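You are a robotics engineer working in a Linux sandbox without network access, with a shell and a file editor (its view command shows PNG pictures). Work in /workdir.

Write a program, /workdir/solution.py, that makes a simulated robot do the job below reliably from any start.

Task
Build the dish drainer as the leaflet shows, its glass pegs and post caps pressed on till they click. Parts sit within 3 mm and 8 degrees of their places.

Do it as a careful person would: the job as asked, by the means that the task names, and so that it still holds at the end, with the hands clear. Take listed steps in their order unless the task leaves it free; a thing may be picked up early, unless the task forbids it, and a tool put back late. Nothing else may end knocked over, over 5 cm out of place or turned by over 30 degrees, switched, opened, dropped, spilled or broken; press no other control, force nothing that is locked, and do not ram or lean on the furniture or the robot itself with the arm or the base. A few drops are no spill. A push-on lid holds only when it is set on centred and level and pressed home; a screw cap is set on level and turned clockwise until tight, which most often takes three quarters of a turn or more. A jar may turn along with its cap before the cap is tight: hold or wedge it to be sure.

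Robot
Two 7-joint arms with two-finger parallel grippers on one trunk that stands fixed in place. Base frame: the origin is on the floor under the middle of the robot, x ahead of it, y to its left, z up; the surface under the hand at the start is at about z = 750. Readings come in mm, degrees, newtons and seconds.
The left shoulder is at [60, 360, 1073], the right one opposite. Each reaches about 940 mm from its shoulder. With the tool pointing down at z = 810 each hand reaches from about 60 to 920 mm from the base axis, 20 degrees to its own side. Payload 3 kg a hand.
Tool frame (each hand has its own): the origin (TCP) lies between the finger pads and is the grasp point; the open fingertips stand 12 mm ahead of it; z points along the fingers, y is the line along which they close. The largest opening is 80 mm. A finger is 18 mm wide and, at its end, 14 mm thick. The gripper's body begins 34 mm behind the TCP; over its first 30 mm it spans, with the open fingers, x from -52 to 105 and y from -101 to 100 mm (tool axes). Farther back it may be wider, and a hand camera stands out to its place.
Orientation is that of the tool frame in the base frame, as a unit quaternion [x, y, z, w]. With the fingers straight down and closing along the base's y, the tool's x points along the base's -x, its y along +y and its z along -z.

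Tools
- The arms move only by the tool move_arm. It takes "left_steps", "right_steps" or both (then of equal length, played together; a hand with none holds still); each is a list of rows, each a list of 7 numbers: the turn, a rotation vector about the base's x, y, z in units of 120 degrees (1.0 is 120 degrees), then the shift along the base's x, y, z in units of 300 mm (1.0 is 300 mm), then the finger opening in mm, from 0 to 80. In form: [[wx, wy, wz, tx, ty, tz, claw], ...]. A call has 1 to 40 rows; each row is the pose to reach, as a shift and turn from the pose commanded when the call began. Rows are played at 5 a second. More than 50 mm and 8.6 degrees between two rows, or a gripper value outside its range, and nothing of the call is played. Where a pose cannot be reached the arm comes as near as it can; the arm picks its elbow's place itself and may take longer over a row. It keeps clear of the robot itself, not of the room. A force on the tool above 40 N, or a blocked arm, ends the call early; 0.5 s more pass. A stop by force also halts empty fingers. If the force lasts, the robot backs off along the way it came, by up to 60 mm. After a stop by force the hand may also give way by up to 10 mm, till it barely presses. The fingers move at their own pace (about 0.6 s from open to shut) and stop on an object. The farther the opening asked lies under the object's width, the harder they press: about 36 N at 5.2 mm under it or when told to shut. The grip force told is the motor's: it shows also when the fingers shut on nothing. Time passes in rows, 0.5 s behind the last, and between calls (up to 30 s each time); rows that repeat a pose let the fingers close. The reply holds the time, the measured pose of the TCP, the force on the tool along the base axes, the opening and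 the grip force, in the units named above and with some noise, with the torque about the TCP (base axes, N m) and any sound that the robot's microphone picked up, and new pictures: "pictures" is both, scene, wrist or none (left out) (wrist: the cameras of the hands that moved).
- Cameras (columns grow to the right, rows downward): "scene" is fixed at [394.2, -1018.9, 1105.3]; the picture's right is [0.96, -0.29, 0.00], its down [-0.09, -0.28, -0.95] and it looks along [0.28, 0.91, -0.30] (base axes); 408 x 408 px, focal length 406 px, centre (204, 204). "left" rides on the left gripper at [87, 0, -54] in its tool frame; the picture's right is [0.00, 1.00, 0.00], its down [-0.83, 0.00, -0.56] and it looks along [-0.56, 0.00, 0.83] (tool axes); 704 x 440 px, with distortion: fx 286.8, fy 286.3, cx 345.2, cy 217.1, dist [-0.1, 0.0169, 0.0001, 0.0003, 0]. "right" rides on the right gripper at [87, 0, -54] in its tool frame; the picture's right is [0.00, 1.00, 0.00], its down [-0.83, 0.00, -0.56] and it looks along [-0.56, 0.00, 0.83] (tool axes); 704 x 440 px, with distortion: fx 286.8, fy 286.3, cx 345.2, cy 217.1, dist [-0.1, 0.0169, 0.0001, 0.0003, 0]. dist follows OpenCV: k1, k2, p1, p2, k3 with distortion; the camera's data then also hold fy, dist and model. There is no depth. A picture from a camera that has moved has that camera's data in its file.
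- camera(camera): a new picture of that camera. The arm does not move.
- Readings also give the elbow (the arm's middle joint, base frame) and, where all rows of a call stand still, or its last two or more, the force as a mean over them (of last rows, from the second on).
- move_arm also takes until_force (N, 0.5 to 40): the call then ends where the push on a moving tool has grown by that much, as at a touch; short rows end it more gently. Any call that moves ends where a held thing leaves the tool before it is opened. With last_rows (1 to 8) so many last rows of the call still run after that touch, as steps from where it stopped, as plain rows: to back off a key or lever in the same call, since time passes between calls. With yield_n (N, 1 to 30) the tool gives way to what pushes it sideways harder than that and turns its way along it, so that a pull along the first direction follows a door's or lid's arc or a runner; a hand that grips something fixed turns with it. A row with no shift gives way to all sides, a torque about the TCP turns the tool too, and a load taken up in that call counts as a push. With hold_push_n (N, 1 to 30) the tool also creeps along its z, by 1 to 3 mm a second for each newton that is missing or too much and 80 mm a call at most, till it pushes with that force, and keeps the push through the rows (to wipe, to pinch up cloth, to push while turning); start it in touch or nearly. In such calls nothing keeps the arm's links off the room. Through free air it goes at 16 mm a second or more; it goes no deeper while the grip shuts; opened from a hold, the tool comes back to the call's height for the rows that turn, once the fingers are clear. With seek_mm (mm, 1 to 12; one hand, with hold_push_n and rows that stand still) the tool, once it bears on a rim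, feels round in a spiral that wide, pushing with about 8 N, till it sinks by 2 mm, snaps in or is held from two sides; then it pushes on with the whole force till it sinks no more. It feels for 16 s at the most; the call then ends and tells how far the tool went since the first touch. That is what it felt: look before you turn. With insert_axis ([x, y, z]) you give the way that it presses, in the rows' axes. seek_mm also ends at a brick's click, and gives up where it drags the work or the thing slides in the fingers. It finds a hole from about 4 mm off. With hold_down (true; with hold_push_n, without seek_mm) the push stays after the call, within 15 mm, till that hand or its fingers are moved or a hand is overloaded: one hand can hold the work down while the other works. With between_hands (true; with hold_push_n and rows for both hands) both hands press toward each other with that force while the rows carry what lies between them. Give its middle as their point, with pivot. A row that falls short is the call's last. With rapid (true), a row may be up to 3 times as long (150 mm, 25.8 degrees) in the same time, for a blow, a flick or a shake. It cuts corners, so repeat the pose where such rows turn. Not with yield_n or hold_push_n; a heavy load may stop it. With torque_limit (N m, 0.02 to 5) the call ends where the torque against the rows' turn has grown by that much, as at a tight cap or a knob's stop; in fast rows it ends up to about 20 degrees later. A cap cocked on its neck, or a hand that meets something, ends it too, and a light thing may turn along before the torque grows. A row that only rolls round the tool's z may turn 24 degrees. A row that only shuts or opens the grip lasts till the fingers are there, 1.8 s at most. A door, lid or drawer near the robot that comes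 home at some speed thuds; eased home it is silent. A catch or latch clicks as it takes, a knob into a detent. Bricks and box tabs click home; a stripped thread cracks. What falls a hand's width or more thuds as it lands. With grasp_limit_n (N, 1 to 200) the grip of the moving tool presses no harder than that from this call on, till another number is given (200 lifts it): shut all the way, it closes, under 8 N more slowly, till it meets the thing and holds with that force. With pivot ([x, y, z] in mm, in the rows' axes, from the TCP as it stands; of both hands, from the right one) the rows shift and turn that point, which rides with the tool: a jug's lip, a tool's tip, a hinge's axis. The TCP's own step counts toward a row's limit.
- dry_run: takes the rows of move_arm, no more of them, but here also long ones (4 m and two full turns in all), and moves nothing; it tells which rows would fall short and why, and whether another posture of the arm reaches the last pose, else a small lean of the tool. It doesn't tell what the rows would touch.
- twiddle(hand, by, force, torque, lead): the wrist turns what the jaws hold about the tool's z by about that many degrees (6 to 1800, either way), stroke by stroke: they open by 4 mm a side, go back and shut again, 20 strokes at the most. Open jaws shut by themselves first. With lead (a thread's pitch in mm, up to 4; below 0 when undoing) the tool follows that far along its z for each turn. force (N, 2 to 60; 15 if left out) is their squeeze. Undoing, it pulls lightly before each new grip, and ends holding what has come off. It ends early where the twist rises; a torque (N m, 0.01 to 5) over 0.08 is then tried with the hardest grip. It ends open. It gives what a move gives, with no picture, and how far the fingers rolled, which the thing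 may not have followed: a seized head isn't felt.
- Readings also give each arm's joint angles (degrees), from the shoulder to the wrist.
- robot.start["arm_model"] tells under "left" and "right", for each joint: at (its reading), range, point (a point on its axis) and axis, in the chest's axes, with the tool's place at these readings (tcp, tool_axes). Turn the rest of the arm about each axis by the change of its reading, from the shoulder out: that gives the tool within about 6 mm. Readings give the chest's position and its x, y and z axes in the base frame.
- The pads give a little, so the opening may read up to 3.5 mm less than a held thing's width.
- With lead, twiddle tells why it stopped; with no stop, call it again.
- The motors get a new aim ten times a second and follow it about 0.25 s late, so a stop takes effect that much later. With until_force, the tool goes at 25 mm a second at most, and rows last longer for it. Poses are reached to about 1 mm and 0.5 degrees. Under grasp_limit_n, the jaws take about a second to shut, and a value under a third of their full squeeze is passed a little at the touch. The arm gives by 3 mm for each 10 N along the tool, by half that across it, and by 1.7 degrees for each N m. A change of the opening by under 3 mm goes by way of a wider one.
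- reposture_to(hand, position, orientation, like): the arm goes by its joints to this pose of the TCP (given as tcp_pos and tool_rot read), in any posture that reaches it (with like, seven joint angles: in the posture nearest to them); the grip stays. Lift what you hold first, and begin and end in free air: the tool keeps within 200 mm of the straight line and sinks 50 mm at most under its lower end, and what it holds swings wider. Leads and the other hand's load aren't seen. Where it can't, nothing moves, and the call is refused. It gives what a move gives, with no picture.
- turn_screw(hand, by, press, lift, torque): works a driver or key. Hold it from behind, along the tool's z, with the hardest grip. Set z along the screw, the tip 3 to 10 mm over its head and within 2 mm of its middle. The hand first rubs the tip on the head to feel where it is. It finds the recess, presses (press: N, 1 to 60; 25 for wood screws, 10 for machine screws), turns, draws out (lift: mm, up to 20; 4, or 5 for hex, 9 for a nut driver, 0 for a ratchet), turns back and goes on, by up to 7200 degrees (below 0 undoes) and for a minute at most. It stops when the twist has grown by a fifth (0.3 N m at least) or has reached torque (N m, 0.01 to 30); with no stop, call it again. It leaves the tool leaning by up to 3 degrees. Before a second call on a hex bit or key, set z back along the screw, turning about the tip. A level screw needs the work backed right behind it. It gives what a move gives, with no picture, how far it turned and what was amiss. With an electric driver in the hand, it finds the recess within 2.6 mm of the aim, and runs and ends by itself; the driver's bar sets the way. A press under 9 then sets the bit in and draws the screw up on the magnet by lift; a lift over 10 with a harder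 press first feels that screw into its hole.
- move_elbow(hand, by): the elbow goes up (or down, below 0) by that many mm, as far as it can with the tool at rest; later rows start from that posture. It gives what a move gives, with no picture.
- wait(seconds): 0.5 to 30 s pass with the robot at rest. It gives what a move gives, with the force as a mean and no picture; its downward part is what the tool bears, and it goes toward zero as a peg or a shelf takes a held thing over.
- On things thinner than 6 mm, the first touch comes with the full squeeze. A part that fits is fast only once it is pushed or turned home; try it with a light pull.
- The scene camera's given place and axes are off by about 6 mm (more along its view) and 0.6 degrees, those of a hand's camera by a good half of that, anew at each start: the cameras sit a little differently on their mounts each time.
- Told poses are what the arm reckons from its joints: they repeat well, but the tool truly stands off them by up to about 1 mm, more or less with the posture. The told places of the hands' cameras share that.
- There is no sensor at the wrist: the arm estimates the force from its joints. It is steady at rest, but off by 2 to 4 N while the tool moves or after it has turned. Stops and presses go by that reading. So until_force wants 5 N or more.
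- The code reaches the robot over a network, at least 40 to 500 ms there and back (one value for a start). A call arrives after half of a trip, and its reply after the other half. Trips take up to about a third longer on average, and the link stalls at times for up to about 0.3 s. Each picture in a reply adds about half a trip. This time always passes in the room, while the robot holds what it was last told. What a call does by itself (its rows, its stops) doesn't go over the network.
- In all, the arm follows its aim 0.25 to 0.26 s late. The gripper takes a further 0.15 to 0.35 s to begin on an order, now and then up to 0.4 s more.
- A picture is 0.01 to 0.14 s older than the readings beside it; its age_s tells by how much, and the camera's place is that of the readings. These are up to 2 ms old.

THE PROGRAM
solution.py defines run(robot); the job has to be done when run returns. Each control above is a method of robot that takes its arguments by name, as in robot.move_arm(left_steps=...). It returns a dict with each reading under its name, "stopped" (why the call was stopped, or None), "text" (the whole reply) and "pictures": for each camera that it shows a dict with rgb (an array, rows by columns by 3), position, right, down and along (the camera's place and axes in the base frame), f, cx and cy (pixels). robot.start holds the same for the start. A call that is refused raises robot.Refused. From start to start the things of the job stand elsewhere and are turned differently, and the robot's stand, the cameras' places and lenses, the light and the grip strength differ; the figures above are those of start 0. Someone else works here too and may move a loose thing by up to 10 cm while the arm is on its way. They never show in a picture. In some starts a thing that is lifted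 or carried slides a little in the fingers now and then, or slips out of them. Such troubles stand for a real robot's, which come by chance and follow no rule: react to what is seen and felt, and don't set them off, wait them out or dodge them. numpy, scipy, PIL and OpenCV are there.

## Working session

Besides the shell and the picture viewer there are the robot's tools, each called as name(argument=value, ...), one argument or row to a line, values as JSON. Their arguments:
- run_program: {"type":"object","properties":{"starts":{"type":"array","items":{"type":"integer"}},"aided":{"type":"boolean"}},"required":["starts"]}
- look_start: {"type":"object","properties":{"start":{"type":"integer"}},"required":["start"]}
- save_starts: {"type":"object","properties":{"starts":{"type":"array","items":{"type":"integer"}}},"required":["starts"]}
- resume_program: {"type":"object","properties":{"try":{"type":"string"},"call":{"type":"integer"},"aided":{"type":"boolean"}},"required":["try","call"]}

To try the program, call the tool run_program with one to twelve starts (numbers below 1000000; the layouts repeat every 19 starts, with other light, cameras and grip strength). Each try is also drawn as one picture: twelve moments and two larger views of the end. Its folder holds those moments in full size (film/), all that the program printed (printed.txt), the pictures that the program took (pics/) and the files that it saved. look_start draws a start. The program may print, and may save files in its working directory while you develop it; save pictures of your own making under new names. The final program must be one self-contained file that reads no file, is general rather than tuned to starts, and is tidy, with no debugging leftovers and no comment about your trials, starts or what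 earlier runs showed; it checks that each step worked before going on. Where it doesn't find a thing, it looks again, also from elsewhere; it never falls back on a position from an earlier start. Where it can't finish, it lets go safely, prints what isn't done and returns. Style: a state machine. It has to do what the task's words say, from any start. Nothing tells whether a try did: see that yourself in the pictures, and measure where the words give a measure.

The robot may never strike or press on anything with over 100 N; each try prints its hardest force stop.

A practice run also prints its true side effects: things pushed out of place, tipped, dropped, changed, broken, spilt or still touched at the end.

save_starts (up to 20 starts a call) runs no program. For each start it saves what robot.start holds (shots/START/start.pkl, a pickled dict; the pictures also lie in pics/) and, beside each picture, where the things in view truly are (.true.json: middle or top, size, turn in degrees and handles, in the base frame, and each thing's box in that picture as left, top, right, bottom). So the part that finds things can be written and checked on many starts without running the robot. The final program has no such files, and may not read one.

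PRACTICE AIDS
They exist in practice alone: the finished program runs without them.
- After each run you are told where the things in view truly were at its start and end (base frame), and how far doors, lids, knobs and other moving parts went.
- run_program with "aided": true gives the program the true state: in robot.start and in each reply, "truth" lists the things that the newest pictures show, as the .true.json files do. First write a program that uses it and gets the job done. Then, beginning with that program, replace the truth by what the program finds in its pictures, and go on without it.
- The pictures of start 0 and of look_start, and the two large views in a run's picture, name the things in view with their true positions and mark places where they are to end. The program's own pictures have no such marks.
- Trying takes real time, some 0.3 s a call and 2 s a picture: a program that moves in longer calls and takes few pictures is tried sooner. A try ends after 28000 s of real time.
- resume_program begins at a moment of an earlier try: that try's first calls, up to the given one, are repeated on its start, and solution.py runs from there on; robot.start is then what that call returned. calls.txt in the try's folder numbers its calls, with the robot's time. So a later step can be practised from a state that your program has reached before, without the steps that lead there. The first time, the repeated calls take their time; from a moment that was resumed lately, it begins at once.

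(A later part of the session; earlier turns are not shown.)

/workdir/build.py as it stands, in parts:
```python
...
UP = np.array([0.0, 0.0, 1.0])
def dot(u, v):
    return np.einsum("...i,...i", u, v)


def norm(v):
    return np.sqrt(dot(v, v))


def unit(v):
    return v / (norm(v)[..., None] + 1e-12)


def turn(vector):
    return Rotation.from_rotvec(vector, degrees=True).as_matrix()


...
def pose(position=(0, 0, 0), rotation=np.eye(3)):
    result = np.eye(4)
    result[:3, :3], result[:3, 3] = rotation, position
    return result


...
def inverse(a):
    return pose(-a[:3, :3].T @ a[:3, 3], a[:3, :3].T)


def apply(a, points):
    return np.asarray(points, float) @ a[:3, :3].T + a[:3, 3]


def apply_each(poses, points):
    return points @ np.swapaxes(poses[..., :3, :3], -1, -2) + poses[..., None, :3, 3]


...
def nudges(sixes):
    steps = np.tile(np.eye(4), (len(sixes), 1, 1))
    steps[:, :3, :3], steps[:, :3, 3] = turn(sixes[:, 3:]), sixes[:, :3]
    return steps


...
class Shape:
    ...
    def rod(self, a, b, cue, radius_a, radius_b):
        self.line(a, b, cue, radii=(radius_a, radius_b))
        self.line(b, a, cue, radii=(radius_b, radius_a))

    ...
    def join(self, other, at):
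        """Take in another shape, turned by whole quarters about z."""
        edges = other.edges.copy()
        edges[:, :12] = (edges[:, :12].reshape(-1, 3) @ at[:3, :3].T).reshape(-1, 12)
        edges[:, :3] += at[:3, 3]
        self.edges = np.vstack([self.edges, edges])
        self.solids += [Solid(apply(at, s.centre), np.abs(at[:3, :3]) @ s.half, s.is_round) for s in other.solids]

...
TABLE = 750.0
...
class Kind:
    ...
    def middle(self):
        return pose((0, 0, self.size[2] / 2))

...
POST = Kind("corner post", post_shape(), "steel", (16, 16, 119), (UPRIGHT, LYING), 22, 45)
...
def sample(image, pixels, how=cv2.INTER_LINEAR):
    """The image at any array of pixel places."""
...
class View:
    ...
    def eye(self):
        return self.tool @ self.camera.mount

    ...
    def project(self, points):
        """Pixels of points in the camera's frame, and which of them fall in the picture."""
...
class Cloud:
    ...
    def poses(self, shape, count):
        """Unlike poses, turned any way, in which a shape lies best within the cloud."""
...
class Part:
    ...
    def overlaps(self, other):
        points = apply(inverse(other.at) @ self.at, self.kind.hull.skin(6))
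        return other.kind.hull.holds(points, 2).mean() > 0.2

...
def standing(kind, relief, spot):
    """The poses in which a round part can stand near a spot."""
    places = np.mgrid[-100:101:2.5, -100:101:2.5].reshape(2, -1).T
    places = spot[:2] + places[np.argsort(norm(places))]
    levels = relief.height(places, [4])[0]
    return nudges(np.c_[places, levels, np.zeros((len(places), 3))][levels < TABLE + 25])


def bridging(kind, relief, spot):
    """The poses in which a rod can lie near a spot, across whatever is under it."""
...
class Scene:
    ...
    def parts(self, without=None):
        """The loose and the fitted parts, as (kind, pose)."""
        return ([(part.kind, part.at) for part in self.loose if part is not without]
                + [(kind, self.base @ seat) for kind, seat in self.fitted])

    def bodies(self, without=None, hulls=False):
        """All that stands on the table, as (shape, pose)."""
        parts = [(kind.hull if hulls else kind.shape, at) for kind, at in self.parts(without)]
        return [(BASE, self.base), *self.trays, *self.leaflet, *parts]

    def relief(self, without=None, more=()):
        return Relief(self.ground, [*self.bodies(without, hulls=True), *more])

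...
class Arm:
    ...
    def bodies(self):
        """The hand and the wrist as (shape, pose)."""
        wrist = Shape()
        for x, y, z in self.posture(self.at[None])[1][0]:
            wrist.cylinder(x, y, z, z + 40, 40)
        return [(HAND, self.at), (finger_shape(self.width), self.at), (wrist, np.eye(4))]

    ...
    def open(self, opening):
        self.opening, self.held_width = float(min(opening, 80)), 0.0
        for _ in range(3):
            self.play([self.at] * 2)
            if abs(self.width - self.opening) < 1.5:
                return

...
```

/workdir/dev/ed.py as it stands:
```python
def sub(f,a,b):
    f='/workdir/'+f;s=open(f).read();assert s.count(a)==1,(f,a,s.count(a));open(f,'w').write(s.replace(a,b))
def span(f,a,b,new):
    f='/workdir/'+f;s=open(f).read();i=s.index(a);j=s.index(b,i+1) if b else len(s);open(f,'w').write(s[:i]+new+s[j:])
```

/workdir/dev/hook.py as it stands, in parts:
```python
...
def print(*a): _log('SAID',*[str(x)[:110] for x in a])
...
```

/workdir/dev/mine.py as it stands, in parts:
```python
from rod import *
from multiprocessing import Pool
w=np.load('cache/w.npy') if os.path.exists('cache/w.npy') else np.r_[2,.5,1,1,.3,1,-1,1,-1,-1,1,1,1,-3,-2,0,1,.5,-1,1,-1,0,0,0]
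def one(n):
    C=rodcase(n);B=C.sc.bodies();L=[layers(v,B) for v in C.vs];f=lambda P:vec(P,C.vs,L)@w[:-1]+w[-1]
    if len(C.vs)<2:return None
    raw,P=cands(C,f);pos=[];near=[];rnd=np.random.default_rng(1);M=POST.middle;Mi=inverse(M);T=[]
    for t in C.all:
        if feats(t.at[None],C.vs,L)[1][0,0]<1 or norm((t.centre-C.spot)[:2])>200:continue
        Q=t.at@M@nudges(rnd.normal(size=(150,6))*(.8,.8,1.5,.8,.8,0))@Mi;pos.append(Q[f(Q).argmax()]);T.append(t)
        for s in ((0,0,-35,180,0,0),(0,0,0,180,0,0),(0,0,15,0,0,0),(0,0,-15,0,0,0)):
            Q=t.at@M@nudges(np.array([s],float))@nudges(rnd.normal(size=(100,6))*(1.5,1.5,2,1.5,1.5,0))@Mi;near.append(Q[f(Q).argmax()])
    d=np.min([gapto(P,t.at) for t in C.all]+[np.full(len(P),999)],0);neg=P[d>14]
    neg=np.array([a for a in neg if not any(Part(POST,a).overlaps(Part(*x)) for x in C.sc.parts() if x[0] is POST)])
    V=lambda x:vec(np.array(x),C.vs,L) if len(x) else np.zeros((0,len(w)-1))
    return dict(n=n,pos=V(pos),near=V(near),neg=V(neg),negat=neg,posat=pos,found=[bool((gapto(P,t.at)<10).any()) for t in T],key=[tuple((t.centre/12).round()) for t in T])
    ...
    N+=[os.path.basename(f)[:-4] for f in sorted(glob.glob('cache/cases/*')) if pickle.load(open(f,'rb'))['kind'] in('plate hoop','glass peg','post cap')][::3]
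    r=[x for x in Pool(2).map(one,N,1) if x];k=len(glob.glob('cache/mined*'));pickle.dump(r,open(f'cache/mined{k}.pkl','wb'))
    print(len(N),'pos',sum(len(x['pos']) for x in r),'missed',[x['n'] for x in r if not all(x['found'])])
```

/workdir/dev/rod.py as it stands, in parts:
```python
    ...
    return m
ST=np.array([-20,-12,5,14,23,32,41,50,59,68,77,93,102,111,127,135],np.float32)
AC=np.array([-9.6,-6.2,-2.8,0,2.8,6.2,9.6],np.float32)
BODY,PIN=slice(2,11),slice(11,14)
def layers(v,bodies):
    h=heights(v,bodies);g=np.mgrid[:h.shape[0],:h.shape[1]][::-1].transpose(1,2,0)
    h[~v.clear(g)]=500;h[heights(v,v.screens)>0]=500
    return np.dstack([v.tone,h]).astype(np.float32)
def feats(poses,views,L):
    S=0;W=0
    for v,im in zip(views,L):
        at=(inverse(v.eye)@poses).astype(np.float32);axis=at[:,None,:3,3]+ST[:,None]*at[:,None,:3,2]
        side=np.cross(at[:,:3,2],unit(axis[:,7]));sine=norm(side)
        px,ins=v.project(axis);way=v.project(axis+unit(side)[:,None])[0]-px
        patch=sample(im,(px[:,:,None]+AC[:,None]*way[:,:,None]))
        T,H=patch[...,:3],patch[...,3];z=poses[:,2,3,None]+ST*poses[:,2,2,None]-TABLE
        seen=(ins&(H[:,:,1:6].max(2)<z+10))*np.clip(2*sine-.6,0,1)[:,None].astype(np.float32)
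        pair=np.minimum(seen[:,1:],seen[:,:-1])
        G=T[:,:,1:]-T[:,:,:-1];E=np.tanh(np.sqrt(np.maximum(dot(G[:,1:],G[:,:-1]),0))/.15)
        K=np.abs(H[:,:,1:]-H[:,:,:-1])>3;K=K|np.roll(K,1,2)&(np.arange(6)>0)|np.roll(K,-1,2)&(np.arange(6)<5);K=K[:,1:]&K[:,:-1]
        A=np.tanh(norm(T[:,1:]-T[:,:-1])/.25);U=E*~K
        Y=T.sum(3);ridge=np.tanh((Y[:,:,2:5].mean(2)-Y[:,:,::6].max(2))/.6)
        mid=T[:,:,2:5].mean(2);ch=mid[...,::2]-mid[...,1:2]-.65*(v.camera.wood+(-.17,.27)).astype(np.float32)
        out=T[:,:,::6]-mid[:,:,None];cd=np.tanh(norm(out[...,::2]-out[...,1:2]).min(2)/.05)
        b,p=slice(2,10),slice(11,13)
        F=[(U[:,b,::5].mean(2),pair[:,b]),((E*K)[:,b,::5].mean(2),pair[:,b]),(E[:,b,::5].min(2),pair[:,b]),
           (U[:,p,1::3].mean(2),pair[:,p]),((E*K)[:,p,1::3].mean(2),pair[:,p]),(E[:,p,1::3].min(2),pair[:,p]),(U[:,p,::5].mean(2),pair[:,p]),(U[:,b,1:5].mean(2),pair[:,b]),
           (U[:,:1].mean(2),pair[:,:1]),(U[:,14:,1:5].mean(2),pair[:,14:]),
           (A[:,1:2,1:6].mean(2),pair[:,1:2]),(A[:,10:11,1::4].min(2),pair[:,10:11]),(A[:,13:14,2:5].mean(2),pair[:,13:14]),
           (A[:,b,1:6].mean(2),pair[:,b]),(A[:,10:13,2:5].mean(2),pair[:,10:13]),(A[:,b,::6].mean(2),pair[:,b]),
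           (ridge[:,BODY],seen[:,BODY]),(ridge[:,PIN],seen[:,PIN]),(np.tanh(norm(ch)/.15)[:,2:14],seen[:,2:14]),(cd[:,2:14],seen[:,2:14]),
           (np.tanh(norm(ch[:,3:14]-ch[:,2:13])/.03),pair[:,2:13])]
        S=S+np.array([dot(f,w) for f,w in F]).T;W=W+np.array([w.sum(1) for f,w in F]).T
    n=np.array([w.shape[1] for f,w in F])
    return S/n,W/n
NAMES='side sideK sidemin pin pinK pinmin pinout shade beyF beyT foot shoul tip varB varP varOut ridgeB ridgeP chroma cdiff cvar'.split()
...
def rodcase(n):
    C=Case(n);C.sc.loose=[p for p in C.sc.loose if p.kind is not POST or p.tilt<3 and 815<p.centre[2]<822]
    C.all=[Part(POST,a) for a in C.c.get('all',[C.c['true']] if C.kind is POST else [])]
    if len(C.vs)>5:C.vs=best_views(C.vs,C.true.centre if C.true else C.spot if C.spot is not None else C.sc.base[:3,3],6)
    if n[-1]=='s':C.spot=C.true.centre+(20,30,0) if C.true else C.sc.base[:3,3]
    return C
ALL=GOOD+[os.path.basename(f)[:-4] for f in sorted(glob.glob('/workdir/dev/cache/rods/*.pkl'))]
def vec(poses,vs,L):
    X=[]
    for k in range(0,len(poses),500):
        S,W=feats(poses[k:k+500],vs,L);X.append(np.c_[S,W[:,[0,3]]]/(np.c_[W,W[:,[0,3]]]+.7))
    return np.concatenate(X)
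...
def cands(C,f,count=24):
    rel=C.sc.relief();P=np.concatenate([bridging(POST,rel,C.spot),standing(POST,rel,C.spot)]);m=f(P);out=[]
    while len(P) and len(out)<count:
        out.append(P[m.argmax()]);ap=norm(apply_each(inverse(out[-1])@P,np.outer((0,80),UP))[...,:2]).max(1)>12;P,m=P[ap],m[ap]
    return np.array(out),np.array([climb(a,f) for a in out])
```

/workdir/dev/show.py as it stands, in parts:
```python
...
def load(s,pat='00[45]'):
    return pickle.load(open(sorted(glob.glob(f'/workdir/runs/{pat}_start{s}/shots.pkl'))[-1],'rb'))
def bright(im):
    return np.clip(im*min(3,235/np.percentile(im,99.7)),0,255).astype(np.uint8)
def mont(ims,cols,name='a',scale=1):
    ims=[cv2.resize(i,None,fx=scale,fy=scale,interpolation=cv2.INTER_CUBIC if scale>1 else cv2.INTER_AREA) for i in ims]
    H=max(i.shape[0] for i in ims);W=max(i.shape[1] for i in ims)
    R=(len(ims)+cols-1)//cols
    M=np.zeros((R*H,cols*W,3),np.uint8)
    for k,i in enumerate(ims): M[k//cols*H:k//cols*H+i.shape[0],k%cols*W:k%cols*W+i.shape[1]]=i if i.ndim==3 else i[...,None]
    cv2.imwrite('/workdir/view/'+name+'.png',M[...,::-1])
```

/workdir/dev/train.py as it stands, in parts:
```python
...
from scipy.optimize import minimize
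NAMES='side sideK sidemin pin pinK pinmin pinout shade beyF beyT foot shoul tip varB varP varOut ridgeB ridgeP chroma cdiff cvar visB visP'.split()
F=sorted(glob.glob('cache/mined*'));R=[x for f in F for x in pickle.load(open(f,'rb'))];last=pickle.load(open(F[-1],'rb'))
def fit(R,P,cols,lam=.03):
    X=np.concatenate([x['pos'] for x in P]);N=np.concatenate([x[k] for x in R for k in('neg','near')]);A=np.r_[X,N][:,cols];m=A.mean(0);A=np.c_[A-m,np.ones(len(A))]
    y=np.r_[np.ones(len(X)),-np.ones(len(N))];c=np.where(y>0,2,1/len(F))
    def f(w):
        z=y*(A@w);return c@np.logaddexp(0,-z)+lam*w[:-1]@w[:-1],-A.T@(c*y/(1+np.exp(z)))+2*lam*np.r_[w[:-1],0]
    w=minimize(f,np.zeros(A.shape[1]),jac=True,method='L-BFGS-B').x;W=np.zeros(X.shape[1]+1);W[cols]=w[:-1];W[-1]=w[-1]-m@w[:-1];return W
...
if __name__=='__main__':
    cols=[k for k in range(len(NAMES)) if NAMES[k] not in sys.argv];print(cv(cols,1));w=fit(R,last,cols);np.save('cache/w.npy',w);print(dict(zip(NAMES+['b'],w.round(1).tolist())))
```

View /workdir/view/a.png

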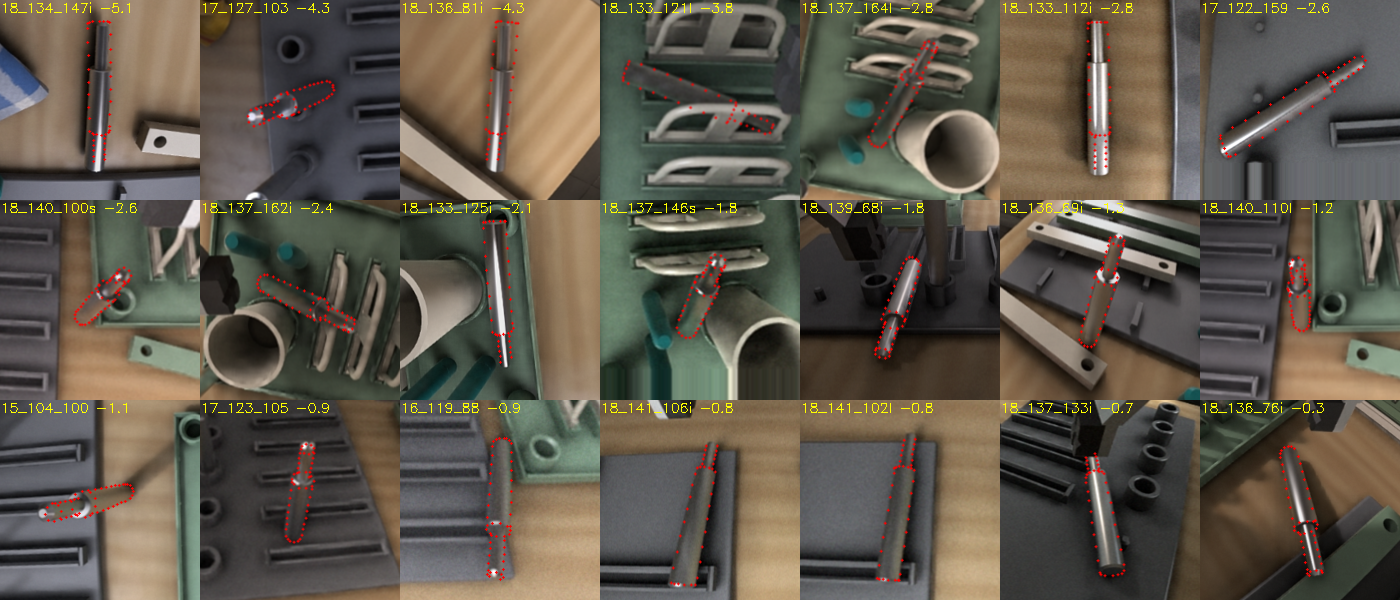

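```bash
cd /workdir/dev && export OMP_NUM_THREADS=1 && cat > t.py <<'E'
from rod import *
w=np.load('cache/w.npy');FL=POST.middle@pose(rotation=turn((180,0,0)))@inverse(POST.middle)
bad=[(614,-426,758),(553,-501,758),(633,404,758)]
for n in ALL:
    if n[-1].isdigit():continue
    f=f'cache/rods/{n}.pkl';c=pickle.load(open(f,'rb'));fx=lambda a:a@FL if a is not None and min(norm(Part(POST,a).centre-b) for b in bad)<4 else a
    if any(fx(a) is not a for a in c['all']):c['all']=[fx(a) for a in c['all']];c['true']=fx(c['true']);pickle.dump(c,open(f,'wb'));print(n,end=' ')
E
python t.py; python - <<'E'
from ed import *
sub('dev/rod.py',"[-20,-12,5,14,23,32,41,50,59,68,77,93,102,111,127,135]","[-20,-11.5,7,15.5,24,32.5,41,49.5,58,66.5,75,95,103,111,128,136]")
sub('dev/rod.py',"pair[:,2:13])]","pair[:,2:13]),(A[:,b,1:6].min(2),pair[:,b]),(A[:,10:13,2:5].min(2),pair[:,10:13]),(A[:,1:2,2:5].min(2),pair[:,1:2]),(cd[:,[0,1,14,15]],seen[:,[0,1,14,15]]),(np.tanh(np.sqrt(np.maximum(dot(G[:,1],G[:,2]),0))/.15).mean(1)[:,None],pair[:,1:2])]")
sub('dev/train.py',"cvar visB","cvar minB minP minF cdOut contF visB")
sub('dev/mine.py',"if feats(t.at","if t.tilt<20 or feats(t.at")
sub('dev/mine.py',"raw,P=cands(C,f);","P=np.concatenate([np.reshape(x['negat'],(-1,4,4)) for x in OLD if x['n']==n]+([cands(C,f)[1]] if 'fast' not in sys.argv else []));")
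sub('dev/mine.py',"def one(n)","OLD=pickle.load(open('cache/mined0.pkl','rb'))\nif len(w)<len(train.NAMES)+1:w=np.r_[w[:-3],np.zeros(len(train.NAMES)+1-len(w)),w[-3:]]\ndef one(n)")
sub('dev/mine.py',"from rod import *","from rod import *\nimport train")
sub('dev/mine.py',"k=len(glob.glob('cache/mined*'));","k=0;")
sub('dev/rod.py',"P=np.concatenate([bridging(POST,rel,C.spot),standing(POST,rel,C.spot)])","P=bridging(POST,rel,C.spot)")
E
time python mine.py && python train.py
```

```text
018_133_112i 018_134_147i 018_136_81i 145 pos 72 missed ['015_106_392', '017_122_159', '018_133_121l', '018_133_136s', '018_136_100i', '018_136_72l', '018_137_129i', '018_137_133i', '018_137_146s', '018_137_162i', '018_137_164l', '018_137_51l', '018_137_87i', '018_138_96i', '018_141_56i']
16_117_66 [3.5] 0.4 2.4 | 18_135_59l [2.] 2.7 -2.2 | 16_119_88 [-0.9] -4.6 -4.6 | 18_136_72l [1.7] -0.4 -2.4 | 18_136_76i [-2.5] -4.6 -3.3 | 18_136_81i [-3.6] -3.1 -4.4 | 18_141_102l [-2.2] -4.7 -5.9 | 18_141_106i [-2.3] -4.3 -5.0 | 18_141_52l [-0.1] -6.5 -3.5 | 18_141_56i [-0.9] -4.8 -3.9 | 17_122_159 [-3.4] -3.2 -5.3 | 18_137_105i [-1.2] -4.2 -2.6 | 18_137_111i [3.8] -5.1 4.2 | 18_137_129i [-0.5] -3.3 -2.9 | 18_137_133i [-1.7] -4.5 -2.9 | 18_137_146s [-3.7] -6.7 -6.0 | 18_137_162i [-7.2] -3.0 -6.8 | 18_137_164l [-5.3] -4.9 -6.2 | 18_137_83l [0.1] -4.6 -0.3 | 18_137_87i [3.3] 0.7 2.5 | 18_133_125i [-2.1] -3.2 -4.3 | 18_133_136s [0.7] -2.1 0.1 | 18_138_102i [-0.8] -4.8 -3.1 | 18_138_96i [-0.6] -1.9 -2.4 | 18_139_68i [-2.1] -4.6 -4.5
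pos [-7.5 -3.7 -2.2 -0.2  1.6  4. ] neg [-4.3 -3.1 -1.9 -1.   2.7]
81.42277898668311
{'side': 3.4, 'sideK': 4.0, 'sidemin': 4.5, 'pin': 3.5, 'pinK': 1.9, 'pinmin': 1.4, 'pinout': -3.7, 'shade': -0.2, 'beyF': -1.7, 'beyT': 0.8, 'foot': 3.7, 'shoul': 6.1, 'tip': 1.2, 'varB': -9.9, 'varP': -5.2, 'varOut': 2.4, 'ridgeB': 2.7, 'ridgeP': -2.0, 'chroma': -6.0, 'cdiff': 9.6, 'cvar': -3.0, 'minB': -5.3, 'minP': -6.1, 'minF': -0.6, 'cdOut': -3.6, 'contF': -0.3, 'visB': -2.7, 'visP': -1.0, 'b': -10.0}
real	6m52.809s
user	13m14.263s
sys	0m10.906s
```

```bash
cd /workdir/dev && export OMP_NUM_THREADS=1 && cat > t.py <<'E'
from rod import *
import train
w=np.load('cache/w.npy');last=pickle.load(open('cache/mined0.pkl','rb'));P=np.concatenate([x['pos'] for x in last]);m=P.mean(0);ims=[]
for n in '018_136_81i 018_136_76i 018_141_102l 017_122_159 018_137_162i 018_133_125i 018_139_68i 018_137_111i 018_137_105i 018_138_96i 018_137_133i'.split():
    x=[x for x in last if x['n']==n][0];d=(x['pos'][0]-m)*w[:-1];print(n,[(train.NAMES[k],round(float(d[k]),1)) for k in np.argsort(d)[:4]],(x['near']@w[:-1]+w[-1]).round(1))
    C=rodcase(n);row=[]
    for v in C.vs[:3]:
        at=inverse(v.eye)@x['posat'][0];eye=inverse(at)[:3,3];nn=unit(np.cross(UP,eye))
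        s_,u=np.mgrid[-20:140:.5,-15:15.1:.5]
        px,ok=v.project(apply(at,s_[...,None]*UP+u[...,None]*nn));row.append((sample(bright(v.rgb),px)*ok[...,None].astype(np.uint8))[::-1])
    im=np.hstack(row[:2]).copy();cv2.putText(im,n[4:],(0,10),0,.35,(255,0,0));ims.append(im)
mont(ims,11)
E
python t.py
```

```text
018_136_81i [('shoul', -1.8), ('sidemin', -1.1), ('varB', -1.0), ('pinout', -0.9)] [-6.4 -5.9 -4.8 -4.6]
018_136_76i [('shoul', -1.5), ('ridgeP', -0.8), ('sidemin', -0.8), ('ridgeB', -0.7)] [-3.7 -3.4 -7.7 -2.9]
018_141_102l [('pinout', -0.8), ('ridgeB', -0.7), ('chroma', -0.5), ('cvar', -0.3)] [-7.6 -6.3 -5.8 -5.3]
017_122_159 [('pinout', -1.1), ('cdiff', -1.0), ('chroma', -0.6), ('minP', -0.6)] [-7.1 -4.7 -5.2 -5.2]
018_137_162i [('cdiff', -2.0), ('shoul', -1.4), ('foot', -1.2), ('pin', -1.0)] [-6.5 -9.1 -6.3 -5.5]
018_133_125i [('shoul', -1.6), ('sidemin', -0.9), ('side', -0.6), ('varB', -0.5)] [-8.5 -4.8 -3.3 -7.8]
018_139_68i [('cdiff', -2.7), ('ridgeP', -0.9), ('side', -0.7), ('minP', -0.3)] [-4.7 -4.6 -7.9 -4.4]
018_137_111i [('pinout', -1.0), ('ridgeP', -0.9), ('varP', -0.2), ('cvar', -0.2)] [-4.4 -2.6 -4.3  2.9]
018_137_105i [('foot', -2.3), ('cdiff', -1.4), ('ridgeP', -0.9), ('pinout', -0.4)] [-2.9 -3.5 -6.8 -1.9]
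018_138_96i [('shoul', -4.0), ('ridgeB', -2.4), ('varOut', -0.2), ('beyF', -0.2)] [-5.8 -1.9 -5.6 -2.8]
018_137_133i [('cdiff', -2.2), ('foot', -0.8), ('ridgeP', -0.8), ('pin', -0.7)] [-3.6 -6.1 -2.7 -6.3]
```

View /workdir/view/a.png

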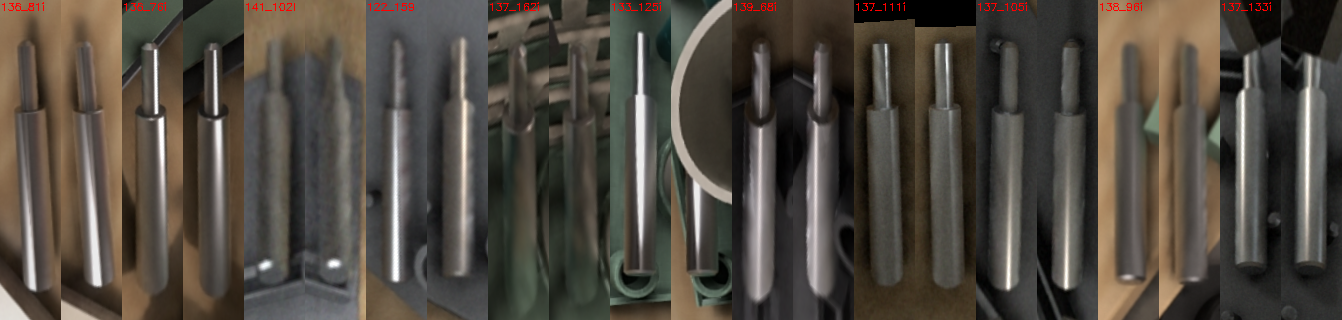

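```bash
cd /workdir/dev && export OMP_NUM_THREADS=1 && python - <<'E'
from ed import *
span('dev/rod.py','ST=np.array','def layers','''ST=np.array([-12,-4,5,14,23,32,42,52,61,70,79,90,101,112,123,131],np.float32)
SH=np.array([-7,-7,7,5,3,2,0,-2,-3,-5,-7,7,2,-3,3,3],np.float32)
AC=np.array([-7.8,-7.8,-4.4,-4.4,0,4.4,4.4,7.8,7.8],np.float32);AR=np.array([-1,1,-1,1,0,-1,1,-1,1],np.float32)
BODY,PIN=slice(2,11),slice(11,14)
''')
span('dev/rod.py','def feats','GOOD=','''def feats(poses,views,L,reach=1.3):
    S=0;W=0
    for v,im in zip(views,L):
        at=(inverse(v.eye)@poses).astype(np.float32);ax=at[:,:3,2];mid=at[:,:3,3]+60*ax
        side=np.cross(ax,unit(mid));sine=norm(side);cot=np.sqrt(1.001-sine**2)/np.maximum(sine,.5)
        st=ST+SH*cot[:,None];axis=at[:,None,:3,3]+st[...,None]*ax[:,None]
        px,ins=v.project(axis);way=v.project(axis+unit(side)[:,None])[0]-px
        patch=sample(im,px[:,:,None]+AC[:,None]*way[:,:,None]+reach*AR[:,None]*unit(way)[:,:,None])
        T,H=patch[...,:3],patch[...,3];z=poses[:,2,3,None]+ST*poses[:,2,2,None]-TABLE
        seen=(ins&(H[:,:,1:8].max(2)<z+10))*np.clip(2*sine-.6,0,1)[:,None].astype(np.float32)
        pair=np.minimum(seen[:,1:],seen[:,:-1]);I,O=[1,7,3,5],[0,8,2,6]
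        G=T[:,:,I]-T[:,:,O];R=np.sqrt(np.maximum(dot(G[:,1:],G[:,:-1]),0));E=np.tanh(R/.15);E2=np.tanh(R/.05)
        K=np.abs(H[:,:,[0,8,1,7]]-H[:,:,[3,5,4,4]])>3;K=K[:,1:]&K[:,:-1]
        D=norm(T[:,1:]-T[:,:-1]);A=np.tanh(D/.25);A2=np.tanh(D/.1);U=E*~K
        Y=T.sum(3);ridge=np.tanh((Y[:,:,3:6].mean(2)-Y[:,:,::8].max(2))/.6)
        mid=T[:,:,3:6].mean(2);ch=mid[...,::2]-mid[...,1:2]-.65*(v.camera.wood+(-.17,.27)).astype(np.float32)
        out=T[:,:,::8]-mid[:,:,None];cd=np.tanh(norm(out[...,::2]-out[...,1:2]).min(2)/.05)
        b,p,B,P=slice(2,10),slice(11,13),slice(0,2),slice(2,4)
        F=dict(side=(E[:,b,B].mean(2),pair[:,b]),sideK=((E*K)[:,b,B].mean(2),pair[:,b]),sidemin=(E[:,b,B].min(2),pair[:,b]),side2=(E2[:,b,B].mean(2),pair[:,b]),sidemin2=(E2[:,b,B].min(2),pair[:,b]),
           pin=(E[:,p,P].mean(2),pair[:,p]),pinK=((E*K)[:,p,P].mean(2),pair[:,p]),pinmin=(E[:,p,P].min(2),pair[:,p]),pin2=(E2[:,p,P].mean(2),pair[:,p]),pinout=(E[:,p,B].mean(2),pair[:,p]),shade=(E[:,b,P].mean(2),pair[:,b]),
           beyF=(E[:,:1].mean(2),pair[:,:1]),beyT=(E[:,14:,P].mean(2),pair[:,14:]),contF=(E[:,1:2].mean(2),pair[:,1:2]),contS=(E[:,10:11,B].mean(2),pair[:,10:11]),contT=(E[:,13:14,P].mean(2),pair[:,13:14]),
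           foot=(A[:,1:2,1:8].mean(2),pair[:,1:2]),shoul=(A2[:,10:11,1::6].min(2),pair[:,10:11]),tip=(A[:,13:14,3:6].mean(2),pair[:,13:14]),
           varB=(A[:,b,1:8].mean(2),pair[:,b]),varP=(A[:,10:13,3:6].mean(2),pair[:,10:13]),varOut=(A[:,b,::8].mean(2),pair[:,b]),minB=(A2[:,b,1:8].min(2),pair[:,b]),minP=(A2[:,10:13,3:6].min(2),pair[:,10:13]),
           ridgeB=(ridge[:,BODY],seen[:,BODY]),chroma=(np.tanh(norm(ch)/.15)[:,2:14],seen[:,2:14]),cdiff=(cd[:,2:14],seen[:,2:14]),cvar=(np.tanh(norm(ch[:,3:14]-ch[:,2:13])/.03),pair[:,2:13]),
           light=(Y[:,2:14,3:6].mean(2)/3,seen[:,2:14]))
        NAMES[:]=F;F=F.values();S=S+np.array([dot(f,w) for f,w in F]).T;W=W+np.array([w.sum(1) for f,w in F]).T
    n=np.array([w.shape[1] for f,w in F])
    return S/n,W/n
NAMES=[]
''')
span('dev/rod.py','def vec',None,'''def vec(poses,vs,L,reach=1.3):
    X=[]
    for k in range(0,len(poses),500):
        S,W=feats(poses[k:k+500],vs,L,reach);X.append(np.c_[S,W[:,[0,5]]]/(np.c_[W,W[:,[0,5]]]+.7))
    return np.concatenate(X)
def gapto(a,b): return norm(apply_each(a-b,np.outer((0,119),UP))).max(-1)
def climb(at,f,steps=((1,2.2),(1,2),(.6,1.6),(.3,1.3),(.15,1.3))):
    rnd=np.random.default_rng(0);M=POST.middle;Mi=inverse(M)
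    sl=nudges(np.array([(0,0,a,fl,0,0) for a in range(-48,49,3) for fl in (0,180)]))
    for sc,r in steps:
        P=at@M@sl@Mi if sc==1 else at[None];at=P[f(P,r).argmax()]
        d=rnd.normal(size=(100,6))*(2.5,2.5,3,3,3,0)*sc;d[0]=0;P=at@M@nudges(d)@Mi;at=P[f(P,r).argmax()]
    return at
FINE=((.5,1.6),(.3,1.3),(.15,1.3))
def cands(C,f,count=24):
    rel=C.sc.relief();P=bridging(POST,rel,C.spot);m=f(P,2.2);out=[]
    while len(P) and len(out)<count:
        out.append(P[m.argmax()]);ap=norm(apply_each(inverse(out[-1])@P,np.outer((0,80),UP))[...,:2]).max(1)>12;P,m=P[ap],m[ap]
    return np.array(out),np.array([climb(a,f) for a in out])
''')
E
cat > refeat.py <<'E'
# recompute features at stored poses (optionally re-climbing)
from rod import *
from multiprocessing import Pool
M=POST.middle;Mi=inverse(M)
def one(x):
    C=rodcase(x['n']);B=C.sc.bodies();L=[layers(v,B) for v in C.vs];vec(np.eye(4)[None],C.vs,L)
    d=pickle.load(open('cache/w.pkl','rb'));w=np.array([d.get(k,0) for k in NAMES+['visB','visP']]);f=lambda P,r=1.3:vec(np.array(P),C.vs,L,r)@w+d.get('b',0)
    T=[t for t in C.all if not(t.tilt<20 or feats(t.at[None],C.vs,L)[1][0,0]<1 or norm((t.centre-C.spot)[:2])>200)]
    if 'climb' in sys.argv:
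        x['posat']=[climb(t.at,f,FINE) for t in T]
        x['nearat']=[a for t in T for s in ((0,0,-35,180,0,0),(0,0,0,180,0,0),(0,0,15,0,0,0),(0,0,-15,0,0,0)) if gapto(a:=climb(t.at@M@nudges(np.array([s],float))[0]@Mi,f,FINE),t.at)>12]
        P=np.array(x['negat']);P=[climb(a,f,FINE) for a in P[np.argsort(-f(P,2))[:20]]]
        if 'mine' in sys.argv:
            Q=cands(C,f)[1];x['found']=[bool((gapto(Q,t.at)<8).any()) for t in T];P+=list(Q)
        x['negat']=[a for a in P if min([gapto(a,t.at) for t in C.all]+[99])>14 and not any(Part(POST,a).overlaps(Part(*y)) for y in C.sc.parts()+[(POST,t.at) for t in C.all if t.tilt<20] if y[0] is POST)]
    for k in('pos','near','neg'):x[k]=vec(np.array(x[k+'at']),C.vs,L) if len(x[k+'at']) else np.zeros((0,len(w)))
    x['names']=NAMES+['visB','visP'];return x
if __name__=='__main__':
    r=Pool(2).map(one,pickle.load(open('cache/mined0.pkl','rb')),1);pickle.dump(r,open('cache/mined0.pkl','wb'))
    if 'mine' in sys.argv:print('missed',[x['n'] for x in r if not all(x['found'])])
E
python - <<'E'
import pickle
from ed import *
pickle.dump(dict(side=4,sidemin=4,pin=3.5,pinK=-1.5,pinmin=1.5,pinout=-3.5,beyF=-2,foot=3,shoul=3,tip=1.5,varB=-10,varP=-6,varOut=2,ridgeB=1,chroma=-5,cdiff=6,cvar=-3,minB=-3,minP=-3),open('cache/w.pkl','wb'))
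span('dev/train.py',"NAMES=","F=sorted","")
sub('dev/train.py',"def fit(","NAMES=last[0]['names']\ndef fit(")
sub('dev/train.py',"np.save('cache/w.npy',w);print(dict(zip(NAMES+['b'],w.round(1).tolist())))","np.save('cache/w.npy',w);pickle.dump(dict(zip(NAMES+['b'],w)),open('cache/w.pkl','wb'));print(' '.join(f'{n}={x:.1f}' for n,x in zip(NAMES+['b'],w) if x))")
E
time python refeat.py climb && python train.py
```

```text
18_135_59l [1.4] 2.6 -4.7 | 18_140_84l [] 2.2 -9.0 | 15_106_392 [5.3] -0.4 -5.2 | 18_136_90l [5.1] 1.6 -2.8 | 18_141_60i [4.2] -0.4 -4.7 | 18_137_133i [-0.6] -3.0 -0.5 | 18_137_146s [-3.2] -5.4 -3.9 | 18_137_162i [-1.8] -5.2 -4.1 | 18_137_164l [-0.6] -3.1 -3.6 | 18_137_62i [-2.] -3.7 -5.3 | 18_134_156l [] -0.2 -9.0
pos [-6.7 -1.1  0.   1.3  3.9  6.7] neg [-4.3 -3.  -2.  -1.2  2.6]
39.11835390911686
side=5.0 sideK=3.0 sidemin=5.0 side2=-0.7 sidemin2=0.9 pin=5.6 pinK=-0.1 pinmin=3.4 pin2=1.1 pinout=-1.8 shade=-3.5 beyF=-4.5 beyT=-2.0 contF=-0.9 contS=-8.7 contT=0.4 foot=8.1 shoul=4.1 tip=0.1 varB=-7.4 varP=-2.0 varOut=5.8 minB=-7.2 minP=-3.9 ridgeB=2.5 chroma=-6.3 cdiff=10.5 cvar=-5.2 light=-2.7 visB=-0.9 visP=-2.3 b=-13.8
real	1m26.942s
user	2m46.904s
sys	0m0.816s
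```

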